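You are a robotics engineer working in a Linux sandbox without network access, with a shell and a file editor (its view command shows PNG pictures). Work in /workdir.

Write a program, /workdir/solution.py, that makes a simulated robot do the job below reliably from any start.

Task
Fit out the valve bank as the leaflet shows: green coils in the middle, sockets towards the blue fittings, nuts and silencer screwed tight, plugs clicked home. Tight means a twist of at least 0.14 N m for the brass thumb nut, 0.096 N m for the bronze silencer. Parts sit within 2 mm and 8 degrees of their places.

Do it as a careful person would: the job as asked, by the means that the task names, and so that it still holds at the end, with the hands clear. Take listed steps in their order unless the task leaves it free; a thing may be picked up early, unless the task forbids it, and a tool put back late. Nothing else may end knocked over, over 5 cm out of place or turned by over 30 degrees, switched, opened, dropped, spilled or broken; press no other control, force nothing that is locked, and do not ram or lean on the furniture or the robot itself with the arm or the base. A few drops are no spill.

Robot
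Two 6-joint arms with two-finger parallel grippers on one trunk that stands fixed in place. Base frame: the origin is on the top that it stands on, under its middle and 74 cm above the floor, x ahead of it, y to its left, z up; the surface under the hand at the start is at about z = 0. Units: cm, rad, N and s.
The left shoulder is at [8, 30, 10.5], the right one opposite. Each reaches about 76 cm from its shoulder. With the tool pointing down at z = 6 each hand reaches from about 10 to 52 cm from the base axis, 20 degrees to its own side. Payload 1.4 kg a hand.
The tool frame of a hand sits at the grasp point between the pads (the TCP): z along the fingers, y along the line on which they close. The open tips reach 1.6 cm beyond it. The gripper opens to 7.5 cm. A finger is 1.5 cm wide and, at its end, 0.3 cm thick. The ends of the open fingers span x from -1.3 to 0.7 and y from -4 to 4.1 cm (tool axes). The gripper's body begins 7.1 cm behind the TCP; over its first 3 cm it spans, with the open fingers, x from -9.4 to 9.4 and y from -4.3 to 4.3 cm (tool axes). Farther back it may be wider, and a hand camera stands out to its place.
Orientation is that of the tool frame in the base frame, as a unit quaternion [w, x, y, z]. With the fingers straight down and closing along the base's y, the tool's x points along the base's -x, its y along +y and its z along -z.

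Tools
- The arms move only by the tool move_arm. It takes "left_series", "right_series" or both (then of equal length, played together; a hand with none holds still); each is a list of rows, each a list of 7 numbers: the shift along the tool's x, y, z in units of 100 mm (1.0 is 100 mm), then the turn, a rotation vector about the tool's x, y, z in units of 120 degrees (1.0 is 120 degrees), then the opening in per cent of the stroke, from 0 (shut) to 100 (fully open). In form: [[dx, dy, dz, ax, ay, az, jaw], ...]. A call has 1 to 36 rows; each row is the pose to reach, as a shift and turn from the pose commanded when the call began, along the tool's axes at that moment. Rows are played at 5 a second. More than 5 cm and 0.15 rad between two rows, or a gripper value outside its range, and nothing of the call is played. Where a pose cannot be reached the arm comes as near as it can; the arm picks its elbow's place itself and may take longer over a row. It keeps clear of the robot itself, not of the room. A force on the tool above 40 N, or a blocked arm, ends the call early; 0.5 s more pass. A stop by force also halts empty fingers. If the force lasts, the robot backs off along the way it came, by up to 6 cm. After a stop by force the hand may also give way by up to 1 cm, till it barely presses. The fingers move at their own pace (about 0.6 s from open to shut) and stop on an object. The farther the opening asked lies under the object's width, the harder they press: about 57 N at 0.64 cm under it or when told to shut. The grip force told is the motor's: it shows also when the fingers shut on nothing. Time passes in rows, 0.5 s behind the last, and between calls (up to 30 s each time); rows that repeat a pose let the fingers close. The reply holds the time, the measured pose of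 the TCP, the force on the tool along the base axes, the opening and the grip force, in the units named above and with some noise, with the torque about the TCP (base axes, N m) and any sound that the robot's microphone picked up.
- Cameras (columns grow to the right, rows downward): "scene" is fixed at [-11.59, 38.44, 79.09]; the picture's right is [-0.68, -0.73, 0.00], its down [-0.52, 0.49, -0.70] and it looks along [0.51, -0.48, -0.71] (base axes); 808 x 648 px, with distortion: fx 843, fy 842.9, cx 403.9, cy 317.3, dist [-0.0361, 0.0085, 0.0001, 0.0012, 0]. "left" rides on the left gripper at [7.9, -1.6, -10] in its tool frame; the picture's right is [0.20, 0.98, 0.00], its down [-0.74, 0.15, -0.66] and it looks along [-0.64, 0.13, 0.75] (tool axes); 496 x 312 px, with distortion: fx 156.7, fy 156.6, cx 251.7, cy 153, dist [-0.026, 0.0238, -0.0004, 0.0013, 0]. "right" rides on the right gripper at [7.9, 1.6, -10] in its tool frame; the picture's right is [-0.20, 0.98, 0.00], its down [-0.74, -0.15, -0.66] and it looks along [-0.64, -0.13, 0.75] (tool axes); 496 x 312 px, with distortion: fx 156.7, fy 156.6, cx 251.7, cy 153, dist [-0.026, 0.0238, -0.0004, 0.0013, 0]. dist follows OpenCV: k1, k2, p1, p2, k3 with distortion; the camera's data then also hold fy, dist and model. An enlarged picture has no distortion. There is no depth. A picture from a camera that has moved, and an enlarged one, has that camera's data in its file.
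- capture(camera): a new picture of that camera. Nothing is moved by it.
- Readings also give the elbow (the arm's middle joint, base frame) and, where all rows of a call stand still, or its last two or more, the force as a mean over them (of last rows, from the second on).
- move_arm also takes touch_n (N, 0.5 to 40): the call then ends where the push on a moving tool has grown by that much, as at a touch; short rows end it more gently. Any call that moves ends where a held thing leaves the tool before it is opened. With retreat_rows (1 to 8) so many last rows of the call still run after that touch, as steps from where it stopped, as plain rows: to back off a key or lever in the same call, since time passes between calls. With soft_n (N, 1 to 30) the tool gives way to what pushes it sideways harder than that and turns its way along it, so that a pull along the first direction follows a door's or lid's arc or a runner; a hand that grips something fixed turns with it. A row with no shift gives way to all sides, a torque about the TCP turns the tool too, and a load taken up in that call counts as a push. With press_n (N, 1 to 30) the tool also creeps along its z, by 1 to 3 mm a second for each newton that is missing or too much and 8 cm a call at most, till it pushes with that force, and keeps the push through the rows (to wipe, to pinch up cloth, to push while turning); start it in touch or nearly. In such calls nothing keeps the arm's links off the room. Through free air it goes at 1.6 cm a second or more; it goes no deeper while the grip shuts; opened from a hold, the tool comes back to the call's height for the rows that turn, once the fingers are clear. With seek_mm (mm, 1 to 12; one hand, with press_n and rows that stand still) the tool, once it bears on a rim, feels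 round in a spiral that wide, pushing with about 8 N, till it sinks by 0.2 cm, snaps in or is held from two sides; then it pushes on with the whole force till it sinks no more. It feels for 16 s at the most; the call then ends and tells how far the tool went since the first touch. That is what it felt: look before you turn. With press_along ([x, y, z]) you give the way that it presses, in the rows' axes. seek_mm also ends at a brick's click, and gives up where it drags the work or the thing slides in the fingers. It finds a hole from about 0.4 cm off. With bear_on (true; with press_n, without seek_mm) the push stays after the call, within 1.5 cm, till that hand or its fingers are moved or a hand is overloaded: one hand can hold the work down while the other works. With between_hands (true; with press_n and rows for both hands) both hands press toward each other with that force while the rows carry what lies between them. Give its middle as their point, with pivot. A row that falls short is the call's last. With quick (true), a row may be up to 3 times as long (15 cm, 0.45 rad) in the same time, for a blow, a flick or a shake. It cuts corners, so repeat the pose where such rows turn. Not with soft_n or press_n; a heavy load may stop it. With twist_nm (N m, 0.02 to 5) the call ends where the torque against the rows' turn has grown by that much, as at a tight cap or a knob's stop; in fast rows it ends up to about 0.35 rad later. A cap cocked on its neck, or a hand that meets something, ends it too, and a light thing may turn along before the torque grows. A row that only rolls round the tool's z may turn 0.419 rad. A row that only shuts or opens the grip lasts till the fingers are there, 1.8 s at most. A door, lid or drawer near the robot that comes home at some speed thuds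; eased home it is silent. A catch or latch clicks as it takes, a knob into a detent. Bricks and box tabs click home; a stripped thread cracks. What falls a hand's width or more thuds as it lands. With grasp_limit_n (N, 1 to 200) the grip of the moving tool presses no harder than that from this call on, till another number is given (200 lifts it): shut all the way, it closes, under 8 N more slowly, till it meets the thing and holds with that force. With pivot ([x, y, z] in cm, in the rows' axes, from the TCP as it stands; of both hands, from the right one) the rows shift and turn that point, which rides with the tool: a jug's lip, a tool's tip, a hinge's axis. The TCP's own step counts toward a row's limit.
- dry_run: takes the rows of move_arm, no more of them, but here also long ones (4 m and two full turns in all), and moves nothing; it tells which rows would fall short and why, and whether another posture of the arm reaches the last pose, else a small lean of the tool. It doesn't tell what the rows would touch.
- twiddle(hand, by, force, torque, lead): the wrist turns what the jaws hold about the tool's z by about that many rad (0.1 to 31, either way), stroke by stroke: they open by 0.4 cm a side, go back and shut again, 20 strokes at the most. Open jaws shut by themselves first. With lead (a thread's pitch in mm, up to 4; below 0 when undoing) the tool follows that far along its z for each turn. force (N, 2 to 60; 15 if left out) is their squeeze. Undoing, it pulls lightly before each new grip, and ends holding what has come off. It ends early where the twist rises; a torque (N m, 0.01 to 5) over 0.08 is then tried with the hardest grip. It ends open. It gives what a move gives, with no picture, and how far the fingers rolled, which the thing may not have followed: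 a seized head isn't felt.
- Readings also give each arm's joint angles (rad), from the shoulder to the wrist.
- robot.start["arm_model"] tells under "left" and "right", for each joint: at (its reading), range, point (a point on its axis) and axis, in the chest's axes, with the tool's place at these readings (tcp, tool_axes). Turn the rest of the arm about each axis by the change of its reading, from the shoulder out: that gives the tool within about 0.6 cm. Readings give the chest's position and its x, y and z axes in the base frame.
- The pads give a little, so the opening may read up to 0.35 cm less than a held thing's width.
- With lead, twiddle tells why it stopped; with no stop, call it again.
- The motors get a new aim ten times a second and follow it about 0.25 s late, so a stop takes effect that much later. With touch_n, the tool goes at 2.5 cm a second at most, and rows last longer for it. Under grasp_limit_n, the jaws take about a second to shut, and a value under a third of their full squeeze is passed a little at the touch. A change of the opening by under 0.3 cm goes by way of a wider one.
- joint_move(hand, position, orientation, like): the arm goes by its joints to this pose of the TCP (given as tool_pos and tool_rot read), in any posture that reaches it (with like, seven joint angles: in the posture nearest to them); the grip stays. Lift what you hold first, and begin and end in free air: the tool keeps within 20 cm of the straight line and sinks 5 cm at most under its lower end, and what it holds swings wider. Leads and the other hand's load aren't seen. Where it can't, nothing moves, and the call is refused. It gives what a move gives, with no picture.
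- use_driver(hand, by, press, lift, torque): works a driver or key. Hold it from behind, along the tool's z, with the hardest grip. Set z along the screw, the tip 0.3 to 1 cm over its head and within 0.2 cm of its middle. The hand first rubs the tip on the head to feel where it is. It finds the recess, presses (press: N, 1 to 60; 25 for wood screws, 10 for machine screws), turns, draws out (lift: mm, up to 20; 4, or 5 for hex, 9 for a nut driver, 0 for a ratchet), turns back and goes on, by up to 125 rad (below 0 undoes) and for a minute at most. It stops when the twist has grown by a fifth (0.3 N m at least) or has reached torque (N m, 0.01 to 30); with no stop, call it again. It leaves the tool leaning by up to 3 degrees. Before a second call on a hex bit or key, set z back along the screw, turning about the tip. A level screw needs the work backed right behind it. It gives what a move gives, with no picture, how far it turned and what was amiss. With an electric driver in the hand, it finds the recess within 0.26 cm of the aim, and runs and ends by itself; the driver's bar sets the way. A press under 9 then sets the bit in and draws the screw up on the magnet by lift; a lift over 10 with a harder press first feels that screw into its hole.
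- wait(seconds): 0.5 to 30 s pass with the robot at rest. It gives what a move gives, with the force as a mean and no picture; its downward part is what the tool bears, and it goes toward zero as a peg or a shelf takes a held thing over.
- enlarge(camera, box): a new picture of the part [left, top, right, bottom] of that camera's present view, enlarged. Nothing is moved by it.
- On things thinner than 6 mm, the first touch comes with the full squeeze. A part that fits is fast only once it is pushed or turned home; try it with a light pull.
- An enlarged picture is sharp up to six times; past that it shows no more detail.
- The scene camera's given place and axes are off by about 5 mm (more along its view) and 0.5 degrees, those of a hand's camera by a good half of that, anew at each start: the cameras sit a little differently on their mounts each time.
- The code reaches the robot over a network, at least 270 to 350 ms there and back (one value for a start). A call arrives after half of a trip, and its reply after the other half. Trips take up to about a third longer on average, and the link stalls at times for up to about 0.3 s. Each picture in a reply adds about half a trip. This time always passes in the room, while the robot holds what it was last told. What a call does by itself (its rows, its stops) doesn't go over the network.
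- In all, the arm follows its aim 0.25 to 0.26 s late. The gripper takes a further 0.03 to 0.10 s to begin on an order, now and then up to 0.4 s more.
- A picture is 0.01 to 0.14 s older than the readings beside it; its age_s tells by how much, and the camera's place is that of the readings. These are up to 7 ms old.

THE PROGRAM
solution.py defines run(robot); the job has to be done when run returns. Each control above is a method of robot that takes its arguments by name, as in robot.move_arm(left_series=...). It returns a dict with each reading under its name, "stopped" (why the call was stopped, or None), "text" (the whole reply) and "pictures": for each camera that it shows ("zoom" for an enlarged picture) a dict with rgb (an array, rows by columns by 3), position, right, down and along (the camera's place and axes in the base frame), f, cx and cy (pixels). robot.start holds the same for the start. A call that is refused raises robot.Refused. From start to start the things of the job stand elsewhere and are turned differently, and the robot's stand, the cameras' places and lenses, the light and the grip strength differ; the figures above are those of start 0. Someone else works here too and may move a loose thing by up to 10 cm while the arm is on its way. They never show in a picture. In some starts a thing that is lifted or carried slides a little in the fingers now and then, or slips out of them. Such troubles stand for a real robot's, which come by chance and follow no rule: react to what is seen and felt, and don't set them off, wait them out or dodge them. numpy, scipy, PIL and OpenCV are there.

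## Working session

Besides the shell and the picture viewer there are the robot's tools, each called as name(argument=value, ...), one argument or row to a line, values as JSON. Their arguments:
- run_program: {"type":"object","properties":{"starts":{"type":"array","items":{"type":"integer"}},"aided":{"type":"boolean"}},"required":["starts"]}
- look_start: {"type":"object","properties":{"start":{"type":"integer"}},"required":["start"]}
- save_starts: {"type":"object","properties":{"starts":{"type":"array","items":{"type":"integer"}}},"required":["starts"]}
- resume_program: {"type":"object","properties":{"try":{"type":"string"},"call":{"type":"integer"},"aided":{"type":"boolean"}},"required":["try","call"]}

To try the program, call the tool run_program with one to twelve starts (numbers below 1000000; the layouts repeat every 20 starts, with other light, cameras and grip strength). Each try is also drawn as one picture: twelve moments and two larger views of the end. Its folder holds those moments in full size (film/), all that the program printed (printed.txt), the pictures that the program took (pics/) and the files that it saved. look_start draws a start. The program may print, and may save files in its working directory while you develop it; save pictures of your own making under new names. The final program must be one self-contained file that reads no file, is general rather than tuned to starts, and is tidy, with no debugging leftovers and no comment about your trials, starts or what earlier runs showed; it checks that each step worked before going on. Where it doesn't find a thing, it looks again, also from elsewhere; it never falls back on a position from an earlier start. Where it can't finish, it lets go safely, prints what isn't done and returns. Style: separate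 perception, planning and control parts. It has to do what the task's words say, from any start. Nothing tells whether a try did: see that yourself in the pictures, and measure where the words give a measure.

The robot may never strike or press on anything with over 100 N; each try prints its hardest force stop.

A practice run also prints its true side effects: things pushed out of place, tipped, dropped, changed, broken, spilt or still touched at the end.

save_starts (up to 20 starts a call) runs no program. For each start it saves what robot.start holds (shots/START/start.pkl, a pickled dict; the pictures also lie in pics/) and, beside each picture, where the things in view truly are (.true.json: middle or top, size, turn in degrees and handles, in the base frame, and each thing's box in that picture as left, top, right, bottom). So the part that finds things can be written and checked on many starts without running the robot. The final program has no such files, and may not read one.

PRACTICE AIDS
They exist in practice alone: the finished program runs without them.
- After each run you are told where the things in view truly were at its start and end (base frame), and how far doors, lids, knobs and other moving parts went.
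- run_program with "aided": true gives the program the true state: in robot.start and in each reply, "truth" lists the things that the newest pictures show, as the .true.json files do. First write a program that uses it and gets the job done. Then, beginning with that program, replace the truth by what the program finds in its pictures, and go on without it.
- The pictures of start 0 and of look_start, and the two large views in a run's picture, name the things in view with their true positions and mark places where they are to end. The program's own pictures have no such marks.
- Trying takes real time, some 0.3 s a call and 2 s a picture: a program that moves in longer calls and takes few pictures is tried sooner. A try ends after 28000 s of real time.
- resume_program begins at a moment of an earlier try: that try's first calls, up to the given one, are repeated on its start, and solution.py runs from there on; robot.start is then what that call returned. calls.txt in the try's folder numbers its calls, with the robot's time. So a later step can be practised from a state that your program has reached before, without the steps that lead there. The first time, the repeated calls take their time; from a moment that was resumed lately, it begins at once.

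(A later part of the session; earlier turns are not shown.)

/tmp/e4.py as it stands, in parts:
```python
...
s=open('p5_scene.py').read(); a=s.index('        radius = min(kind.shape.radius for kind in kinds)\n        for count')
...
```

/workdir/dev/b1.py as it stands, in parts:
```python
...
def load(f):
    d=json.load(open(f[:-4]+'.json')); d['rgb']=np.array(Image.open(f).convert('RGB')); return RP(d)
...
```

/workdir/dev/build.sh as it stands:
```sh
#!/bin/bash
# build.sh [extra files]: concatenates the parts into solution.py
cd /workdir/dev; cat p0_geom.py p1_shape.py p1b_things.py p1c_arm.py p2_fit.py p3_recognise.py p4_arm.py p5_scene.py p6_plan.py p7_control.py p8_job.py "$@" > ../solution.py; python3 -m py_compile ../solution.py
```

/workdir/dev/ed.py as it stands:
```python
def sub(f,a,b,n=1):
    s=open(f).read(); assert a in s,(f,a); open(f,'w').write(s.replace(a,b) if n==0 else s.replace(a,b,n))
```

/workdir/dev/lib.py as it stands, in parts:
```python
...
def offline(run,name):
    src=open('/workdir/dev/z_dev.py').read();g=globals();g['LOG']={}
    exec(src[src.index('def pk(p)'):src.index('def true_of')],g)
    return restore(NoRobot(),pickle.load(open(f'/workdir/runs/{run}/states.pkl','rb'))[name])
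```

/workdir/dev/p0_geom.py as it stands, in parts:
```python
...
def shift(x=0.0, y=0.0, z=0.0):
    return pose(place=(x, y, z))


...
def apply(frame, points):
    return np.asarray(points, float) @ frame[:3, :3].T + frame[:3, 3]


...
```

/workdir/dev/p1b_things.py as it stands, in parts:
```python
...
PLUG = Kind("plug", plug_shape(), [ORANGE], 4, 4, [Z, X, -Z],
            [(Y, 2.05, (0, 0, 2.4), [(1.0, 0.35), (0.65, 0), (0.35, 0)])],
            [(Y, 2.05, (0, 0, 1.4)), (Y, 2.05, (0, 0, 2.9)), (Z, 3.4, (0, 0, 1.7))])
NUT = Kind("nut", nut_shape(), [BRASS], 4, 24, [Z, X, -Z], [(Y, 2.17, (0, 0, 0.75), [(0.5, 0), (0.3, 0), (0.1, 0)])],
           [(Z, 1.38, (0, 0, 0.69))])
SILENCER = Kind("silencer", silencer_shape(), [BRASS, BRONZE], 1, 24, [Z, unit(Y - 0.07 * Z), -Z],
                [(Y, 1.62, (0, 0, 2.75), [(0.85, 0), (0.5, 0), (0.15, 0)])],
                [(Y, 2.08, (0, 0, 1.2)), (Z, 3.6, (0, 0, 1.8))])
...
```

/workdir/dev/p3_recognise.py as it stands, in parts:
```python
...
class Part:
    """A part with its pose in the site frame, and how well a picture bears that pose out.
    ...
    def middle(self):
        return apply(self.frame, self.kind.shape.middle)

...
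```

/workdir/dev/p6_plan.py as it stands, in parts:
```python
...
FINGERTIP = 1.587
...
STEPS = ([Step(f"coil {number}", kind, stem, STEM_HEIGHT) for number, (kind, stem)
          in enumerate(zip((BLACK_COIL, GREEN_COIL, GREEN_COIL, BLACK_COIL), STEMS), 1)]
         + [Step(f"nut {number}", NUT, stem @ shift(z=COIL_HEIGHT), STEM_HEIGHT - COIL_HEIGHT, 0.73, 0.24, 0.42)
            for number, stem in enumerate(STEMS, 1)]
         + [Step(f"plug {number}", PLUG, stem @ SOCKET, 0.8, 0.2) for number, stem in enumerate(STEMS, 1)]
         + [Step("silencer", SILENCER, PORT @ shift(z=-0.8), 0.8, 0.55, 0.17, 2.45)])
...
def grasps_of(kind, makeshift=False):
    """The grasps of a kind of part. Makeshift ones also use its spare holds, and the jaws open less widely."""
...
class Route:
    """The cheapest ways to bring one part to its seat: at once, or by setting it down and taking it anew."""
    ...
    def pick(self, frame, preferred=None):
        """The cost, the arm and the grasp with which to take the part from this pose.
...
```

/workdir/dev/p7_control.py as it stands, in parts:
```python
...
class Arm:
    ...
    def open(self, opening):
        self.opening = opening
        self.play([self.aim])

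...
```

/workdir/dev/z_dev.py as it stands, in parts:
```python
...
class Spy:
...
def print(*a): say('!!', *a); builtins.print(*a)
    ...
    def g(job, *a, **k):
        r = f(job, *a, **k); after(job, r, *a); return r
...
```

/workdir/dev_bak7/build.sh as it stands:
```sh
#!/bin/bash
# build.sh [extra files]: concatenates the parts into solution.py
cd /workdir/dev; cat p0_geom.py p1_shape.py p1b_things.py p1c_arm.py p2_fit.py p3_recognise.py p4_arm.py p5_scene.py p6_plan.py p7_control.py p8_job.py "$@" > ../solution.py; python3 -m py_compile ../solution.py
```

```bash
cd /workdir/dev; grep -E "route|survey|DONE|!!|picked|shove|set down" ../runs/031_start84/log.txt | cut -c1-220 | grep -A30 -E "DONE nut 3" | head -50; python3 - <<'E'
import json
for t in json.load(open('/workdir/shots/4/pics/000_scene.true.json'))['things'] if isinstance(json.load(open('/workdir/shots/4/pics/000_scene.true.json')),dict) else json.load(open('/workdir/shots/4/pics/000_scene.true.json')):
    print({k:t[k] for k in t if k in('name','centre','size','yaw','tilt')})
E
grep -n "BOARD_SHAPE =" -B12 -A10 p1b_things.py | head -70; grep -n "^NUT" -A12 p1b_things.py
```

```text
{'name': 'black valve coil', 'centre': [29.9, 31.0, 3.0], 'size': [3.0, 6.4, 3.0], 'yaw': -90.0, 'tilt': 0}
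{'name': 'green valve coil', 'centre': [27.6, 37.2, 3.0], 'size': [3.0, 6.4, 3.0], 'yaw': 150.0, 'tilt': 0}
{'name': 'green valve coil', 'centre': [41.4, 31.0, 3.0], 'size': [3.0, 6.4, 3.0], 'yaw': -90.0, 'tilt': 0}
{'name': 'black valve coil', 'centre': [41.0, 39.0, 3.0], 'size': [3.0, 6.4, 3.0], 'yaw': -15.0, 'tilt': 0}
{'name': 'brass thumb nut', 'centre': [49.7, 17.6, 1.1], 'size': [2.2, 2.2, 1.4], 'yaw': -90.0, 'tilt': 90}
{'name': 'brass thumb nut', 'centre': [39.1, 7.6, 2.2], 'size': [2.2, 2.2, 1.4], 'yaw': -133.0, 'tilt': 0}
{'name': 'brass thumb nut', 'centre': [38.4, 18.7, 2.2], 'size': [2.2, 2.2, 1.4], 'yaw': -60.0, 'tilt': 0}
{'name': 'brass thumb nut', 'centre': [20.5, -17.7, 0.7], 'size': [2.2, 2.2, 1.4], 'yaw': 159.0, 'tilt': 0}
{'name': 'orange indicator plug', 'centre': [34.2, -9.8, 3.2], 'size': [2.1, 2.1, 3.4], 'yaw': 72.0, 'tilt': 0}
{'name': 'orange indicator plug', 'centre': [48.3, -5.2, 3.2], 'size': [2.1, 2.1, 3.4], 'yaw': 36.0, 'tilt': 0}
{'name': 'orange indicator plug', 'centre': [46.5, 4.9, 3.2], 'size': [2.1, 2.1, 3.4], 'yaw': -128.0, 'tilt': 0}
{'name': 'orange indicator plug', 'centre': [43.4, -17.6, 1.1], 'size': [2.1, 2.1, 3.4], 'yaw': -7.0, 'tilt': 90}
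{'name': 'bronze silencer', 'centre': [37.3, -1.0, 3.3], 'size': [1.8, 2.1, 3.6], 'yaw': 64.0, 'tilt': 0}
{'name': 'grey work shirt', 'centre': [33.8, -32.1, 4.6]}
{'name': 'valve board', 'centre': [35.9, 12.5, 1.4], 'size': [55.0, 26.0, 2.7], 'yaw': -90.0, 'tilt': 0}
{'name': 'valve manifold', 'centre': [29.7, 12.5, 4.8], 'size': [26.0, 8.8, 6.5], 'yaw': -90.0, 'tilt': 0}
201:NUT = Kind("nut", nut_shape(), [BRASS], 4, 24, [Z, X, -Z], [(Y, 2.17, (0, 0, 0.75), [(0.5, 0), (0.3, 0), (0.1, 0)])],
202-           [(Z, 1.38, (0, 0, 0.69))])
203-SILENCER = Kind("silencer", silencer_shape(), [BRASS, BRONZE], 1, 24, [Z, unit(Y - 0.07 * Z), -Z],
204-                [(Y, 1.62, (0, 0, 2.75), [(0.85, 0), (0.5, 0), (0.15, 0)])],
205-                [(Y, 2.08, (0, 0, 1.2)), (Z, 3.6, (0, 0, 1.8))])
206-KINDS = [BLACK_COIL, GREEN_COIL, PLUG, NUT, SILENCER]
207-BOARD_SHAPE, STEMS_SHAPE, LEAFLET_SHAPE = board_shape(), stems_shape(), leaflet_shape()
```

```bash
cd /workdir/dev; sed -n 150,207p p1b_things.py; cat p7_control.py
```

```text
    `rests` are the directions in its own frame that can point up while it lies on a flat surface, from upright to
    upside down. It looks the same after 1 / `folds` of a turn about its z. Each of its `holds` is the line along
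    which the jaws close, its width there, the point to grip, and the ways in which the fingertips may stand to that
    point: how far past it, and how far towards the camera. `spares` are poorer holds, for a part that is hemmed in.
    """

    def __init__(self, name, shape, colours, count, folds, rests, holds, spares):
        self.name, self.shape, self.colours, self.count = name, shape, colours, count
        self.folds, self.rests, self.holds = folds, rests, holds
        self.spares = [(closing, width, point, [(0.5, 0), (0.1, 0)]) for closing, width, point in spares]
        self.copies = axis_spins(2, np.arange(folds) * 2 * np.pi / folds)

    def turned_up(self, up, step):
        """The rotations that point this direction of it up, `step` apart round the vertical."""
        period = 2 * np.pi / self.folds if abs(up[2]) > 0.5 else 2 * np.pi
        return [turn(Z * yaw) @ swing(up, Z) for yaw in np.arange(0, period - 1e-3, step)]

    def attitudes(self):
        """Rotations, evenly spread, of which no two look alike."""
        step = (30 if self.folds == 1 else 18) * DEG
        slants = np.arange(step / 2, np.pi, step)
        return [turn(Z * yaw) @ turn(Y * slant) @ turn(Z * twist) for slant in slants
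                for yaw in np.linspace(0, 2 * np.pi, round(2 * np.pi * np.sin(slant) / step), endpoint=False)
                for twist in np.arange(0, 2 * np.pi / self.folds - 1e-3, step)]

    def lean(self, frame):
        """By what angle it is off lying flat."""
        if self.folds > 4:
            return min(abs(angle_between(frame[2, :3], Z) - angle_between(up, Z)) for up in self.rests)
        return min(angle_between((frame @ copy)[2, :3], up) for copy in self.copies for up in self.rests)

    def set_down(self, rotation, place, floor=0.0):
        """Its pose when it is lowered to the ground or a higher floor, so turned, with its middle over this place."""
        frame = pose(rotation, np.r_[place[:2], 0] - rotation @ self.shape.middle)
        points = apply(frame, self.shape.corners)
        heights = np.maximum(ground(points * 0.9 + 0.1 * np.r_[place[:2], 0]), floor)
        return shift(z=np.max(heights - points[:, 2])) @ frame


COIL_HOLDS = [(Y, 2.96, (-0.2, 0, 1.9), [(0.9, 0), (0.1, 0)]), (X, 3.37, (0, 0, 2.6), [(0.8, 0), (0.45, 0)]),
              (Z, 2.98, (0.2, 0, 1.49), [(0.9, 0)])]
COIL_SPARES = ([(Y, 2.96, (x, 0, 2.2)) for x in (-0.9, 0.9)] + [(Y, 2.96, (x, 0, 0.7)) for x in (0.9, -0.8, -2.4, -3.9)]
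               + [(X, 6.37, (-1.51, y, 0.7)) for y in (-0.7, 0, 0.7)] + [(X, 3.37, (0, y, 2.4)) for y in (-0.7, 0.7)]
               + [(Z, 2.98, (x, y, 1.49)) for x in (-0.9, 0.9) for y in (-0.7, 0.7)]
               + [(Z, 1.44, (x, y, 0.72)) for x in (-2.8, -4.0) for y in (-0.9, 0.9)])
BLACK_COIL = Kind("black coil", coil_shape(BLACK), [BLACK], 2, 1, [Z, Y, -Y, -X, -Z], COIL_HOLDS, COIL_SPARES)
GREEN_COIL = Kind("green coil", coil_shape(GREEN), [GREEN], 2, 1, [Z, Y, -Y, -X, -Z], COIL_HOLDS, COIL_SPARES)
PLUG = Kind("plug", plug_shape(), [ORANGE], 4, 4, [Z, X, -Z],
            [(Y, 2.05, (0, 0, 2.4), [(1.0, 0.35), (0.65, 0), (0.35, 0)])],
            [(Y, 2.05, (0, 0, 1.4)), (Y, 2.05, (0, 0, 2.9)), (Z, 3.4, (0, 0, 1.7))])
NUT = Kind("nut", nut_shape(), [BRASS], 4, 24, [Z, X, -Z], [(Y, 2.17, (0, 0, 0.75), [(0.5, 0), (0.3, 0), (0.1, 0)])],
           [(Z, 1.38, (0, 0, 0.69))])
SILENCER = Kind("silencer", silencer_shape(), [BRASS, BRONZE], 1, 24, [Z, unit(Y - 0.07 * Z), -Z],
                [(Y, 1.62, (0, 0, 2.75), [(0.85, 0), (0.5, 0), (0.15, 0)])],
                [(Y, 2.08, (0, 0, 1.2)), (Z, 3.6, (0, 0, 1.8))])
KINDS = [BLACK_COIL, GREEN_COIL, PLUG, NUT, SILENCER]
BOARD_SHAPE, STEMS_SHAPE, LEAFLET_SHAPE = board_shape(), stems_shape(), leaflet_shape()


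# ======================================================================================================================
# Control
# ======================================================================================================================

FULL_OPENING = 7.5
SHAKE = np.outer([1, -0.7, 0.45, -0.25, 0], [0.015, 0.015, -0.015, 0.025, 0.025, 0.025])


class Setback(Exception):
    """A move did not go as planned; the job goes on from what is seen next."""


class Arm:
    """One arm: its readings, the pose that it was last told, and the part that it holds."""

    def __init__(self, robot, side, base, scene):
        self.robot, self.side = robot, side
        self.linkage = Linkage(robot.start, side)
        self.calibration = Calibration(self.linkage, base)
        self.take(robot.start)
        self.aim, self.opening, self.parked = self.read, FULL_OPENING, False
        self.held, self.gripped = None, 0.0     # the part between the jaws, and the width at which they last shut
        self.snapped = False                    # whether a latch has been heard
        self.failures = []                      # tool poses at which taking a part went wrong
        self.eye = Eye(robot, self, scene)

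    def take(self, reply):
        w, x, y, z = reply[f"{self.side}_tool_rot"]
        self.read = pose(Rotation.from_quat([x, y, z, w]).as_matrix(), reply[f"{self.side}_tool_pos"])
        self.width, self.posture = reply[f"{self.side}_gripper_width"], reply[f"{self.side}_joint angles"]
        if any(sound in str(reply.get("heard")) for sound in ("snap", "click")):
            self.snapped = True
        return reply

    @property
    def joints(self):
        return self.linkage.solve(self.read)

    @property
    def tool(self):
        return self.calibration.tool(self.joints)

    def anchor(self):
        """Tells the arm to be where it is, so that the pose from which its rows count is known."""
        self.aim = self.read
        x, y, z, w = map(float, Rotation.from_matrix(self.read[:3, :3]).as_quat())
        with contextlib.suppress(self.robot.Refused):
            self.take(self.robot.joint_move(hand=self.side, position=self.read[:3, 3].tolist(),
                                            orientation=[w, x, y, z], like=list(self.posture)))

    def play(self, aims, **options):
        """Sends the tool through these poses, given as the readings have them."""
        jaw = float(np.clip(100 * self.opening / FULL_OPENING, 0, 100))
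        rows = [[*map(float, step[:3, 3] / 10), *map(float, turn_vector(step[:3, :3]) / (120 * DEG)), jaw]
                for step in inverse(self.aim) @ np.asarray(aims)]
        reply = self.take(self.robot.move_arm(**{f"{self.side}_series": rows}, **options))
        self.aim, self.parked = aims[-1], False
        if reply["stopped"] or "press_n" in options or norm(gap(aims[-1], self.read)[:3]) > 2:
            self.anchor()
        return reply

    def follow(self, waypoints, pace=1.0, shake=0.0):
        """Moves along a path of joint angles. A fading shake at its end frees the joints from their friction."""
        joints = spaced(self.linkage, [self.linkage.solve(self.aim), *waypoints], pace)
        aims = self.linkage.tool(np.vstack([joints, joints[-1] + shake * SHAKE]) if shake else joints)
        for chunk in np.array_split(aims, 1 + (len(aims) - 1) // 36):
            reply = self.play(chunk)
            if reply["stopped"] or norm(gap(chunk[-1], self.read)[:3]) > 2:
                raise Setback(f"the {self.side} arm did not get there: {reply['stopped'] or 'it fell short'}")

    def go(self, tool, pace=0.5, shake=0.0):
        self.follow([self.calibration.joints(tool)], pace, shake)

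    def rise(self, height):
        tool = self.tool
        self.follow([within_reach(self, shift(z=share * height) @ tool) for share in (0.3, 0.6, 1)], 0.3)

    def trim(self, tool, tolerance, shake=0.0):
        """Moves on, against the joints' friction, till the tool is near this pose."""
        for _ in range(3):
            miss = gap(tool, self.tool)
            if norm(miss[:3]) < tolerance and norm(miss[3:]) < 12 * tolerance * DEG:
                break
            start = self.joints if shake else self.linkage.solve(self.aim)
            self.follow([start + self.calibration.joints(tool) - self.joints], 0.5, shake)

    def open(self, opening):
        self.opening = opening
        self.play([self.aim])

    def shut(self, force=200):
        self.opening = 0
        self.play([self.aim], grasp_limit_n=force)
        self.gripped = self.width

    def roll(self, axis, tool, end, rate, **options):
        """Turns a tool pose clockwise about the z of a frame, from where the hand is to this angle.

        Returns whether the turn was stopped on the way.
        """
        start = wrap(heading(tool[:3, 0]) - heading(self.calibration.tool(self.linkage.solve(self.aim))[:3, 0]))
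        paces = np.r_[0.3, 0.7, np.ones(int(abs(end - start) / rate)), 0.7, 0.3]
        tools = axis @ axis_spins(2, -start - (end - start) * np.cumsum(paces) / paces.sum()) @ inverse(axis) @ tool
        joints = np.array([self.calibration.joints(one) for one in tools])
        return bool(self.play(self.linkage.tool(joints), quick=True, **options)["stopped"])

    def press(self, force, rows, **options):
        self.play([self.aim] * rows, press_n=force, **options)

    def holds_fast(self):
        """Whether a light pull leaves the held part where it is."""
        before = self.tool
        for pull in (0.9, 1.6):
            self.go(shift(z=pull) @ before, 0.1)
            risen = self.tool[2, 3] - before[2, 3]
            if not 0.12 < risen < 0.45:
                break
        self.go(before, 0.1)
        return risen < 0.35
```

```bash
cd /workdir/dev; grep -n "def nut_shape" -A8 p1b_things.py; grep -n "def finger_sections" -A14 p1*.py; cat > chk3.py <<'E'
from lib import *
def show(tag):
  for r,name in (('031_start84','survey'),):
    job=offline(r,name); sc=job.scene
    p=[p for p in sc.loose if p.kind is NUT and p.middle[0]>18][0]
    for dx in (0,.2):
        p.frame=shift(x=dx)@p.frame
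        sc.loose=[q for q in sc.loose if q is p or q.kind in (PLUG,SILENCER)]
        step=STEPS[7]
        sc.fitted=[Part(s.kind,s.seat) for s in STEPS[:7]]
        ro=Route(job.arms,sc,p,step); c,a,g=ro.pick(p.frame); T=p.frame@g.frame
        print(tag,p.middle,'cost',c,a.side,T[:3,3],'z',T[:3,2],'y',T[:3,1],g.width, 'tip',apply(T,FINGERTIP*Z))
show('old')
NUT.spares+=[(Y,2.17,(0,0,z),[(0.5,0),(0.1,0)]) for z in (0.2,1.3)]
grasps_of.cache_clear()
show('new')
E
python3 chk3.py
```

```text
89:def nut_shape():
90-    shape = Shape(0.16)
91-    shape.turned([(1.03, 0), (1.08, 0.06), (1.08, 1.15), (0.99, 1.23), (0.76, 1.38)], BRASS, [0, 1, 3, 4])
92-    shape.circle(0.42, 0)
93-    return shape.finish()
94-
95-
96-def silencer_shape():
97-    shape = Shape(0.16)
p1b_things.py:114:def finger_sections(width, side):
p1b_things.py-115-    """Three cross sections of a finger in the tool frame, from its tip up."""
p1b_things.py-116-    sections = []
p1b_things.py-117-    for z, thickness in ((1.587, 0.279), (-1.28, 0.644), (-6.26, 2.41)):
p1b_things.py-118-        share = (1.587 - z) / 7.85
p1b_things.py-119-        inside = width / 2 + 0.17 * share
p1b_things.py-120-        front, back = 0.693 + 0.34 * share, -0.604 - 5.9 * share
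p1b_things.py-121-        sections.append(rectangle(front, back, side * inside, side * (inside + thickness), z))
p1b_things.py-122-    return sections
p1b_things.py-123-
p1b_things.py-124-
p1b_things.py-125-@functools.lru_cache(maxsize=None)
p1b_things.py-126-def gripper_shape(width):
p1b_things.py-127-    """The fingers at this opening and the body behind them, in the tool frame."""
p1b_things.py-128-    shape = Shape(0.2)
old [19.13  5.13  1.08] cost 24.31928632070709 left [19.13  5.13  2.57] z [-0.  0. -1.] y [ 1.   -0.05 -0.  ] 0.8799999999999999 tip [19.13  5.13  0.98]
old [19.33  5.13  1.08] cost 24.31928632070709 left [19.33  5.13  2.57] z [-0.  0. -1.] y [ 1.   -0.05 -0.  ] 0.8799999999999999 tip [19.33  5.13  0.98]
new [19.13  5.13  1.08] cost 11.92509135044537 left [19.24  5.13  2.51] z [ 0.26 -0.01 -0.97] y [0.05 1.   0.  ] 1.67 tip [19.65  5.1   0.98]
new [19.33  5.13  1.08] cost 7.024972135949504 left [19.44  5.13  2.51] z [ 0.26 -0.01 -0.97] y [0.05 1.   0.  ] 1.67 tip [19.85  5.1   0.98]
```

```bash
cd /workdir/dev; python3 - <<'E'
from ed import sub
sub('p1b_things.py',"           [(Z, 1.38, (0, 0, 0.69))])","           [(Y, 2.17, (0, 0, 0.2)), (Y, 2.17, (0, 0, 1.2)), (Z, 1.38, (0, 0, 0.69))])")
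E
sed -i '/^NUT.spares/,$d' chk3.py; python3 chk3.py; ./build.sh; awk 'length>120' ../solution.py; wc -l ../solution.py; grep -nE "open\(|pickle|truth|LOG" ../solution.py | grep -v "arm.open\|def open"; head -30 ../solution.py; python3 -m pyflakes ../solution.py 2>&1 | head
```

```text
old [19.13  5.13  1.08] cost 11.92509135044537 left [19.24  5.13  2.51] z [ 0.26 -0.01 -0.97] y [0.05 1.   0.  ] 1.67 tip [19.65  5.1   0.98]
old [19.33  5.13  1.08] cost 7.024972135949504 left [19.44  5.13  2.51] z [ 0.26 -0.01 -0.97] y [0.05 1.   0.  ] 1.67 tip [19.85  5.1   0.98]
2229 ../solution.py
"""Fits out the valve bank: four coils, four thumb nuts, four plugs and the silencer, in the leaflet's order.

The parts of this file: geometry and the models of the things and the arms; perception, which finds poses by fitting
these models to pictures; planning, which chooses grasps and paths; control, which moves one arm; and the job, which
joins them step by step. Lengths are in cm, angles in rad, and a pose is a 4 x 4 matrix.
"""
import contextlib
import functools
import itertools

import cv2
import numpy as np
from scipy.spatial import ConvexHull
from scipy.spatial.transform import Rotation

cv2.setNumThreads(1)

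# ======================================================================================================================
# Geometry
# ======================================================================================================================

DEG = np.pi / 180
X, Y, Z = np.eye(3)


def turn(vector):
    """The rotation matrix of a rotation vector."""
    return cv2.Rodrigues(np.asarray(vector, float))[0]


python3.13: No module named pyflakes
```

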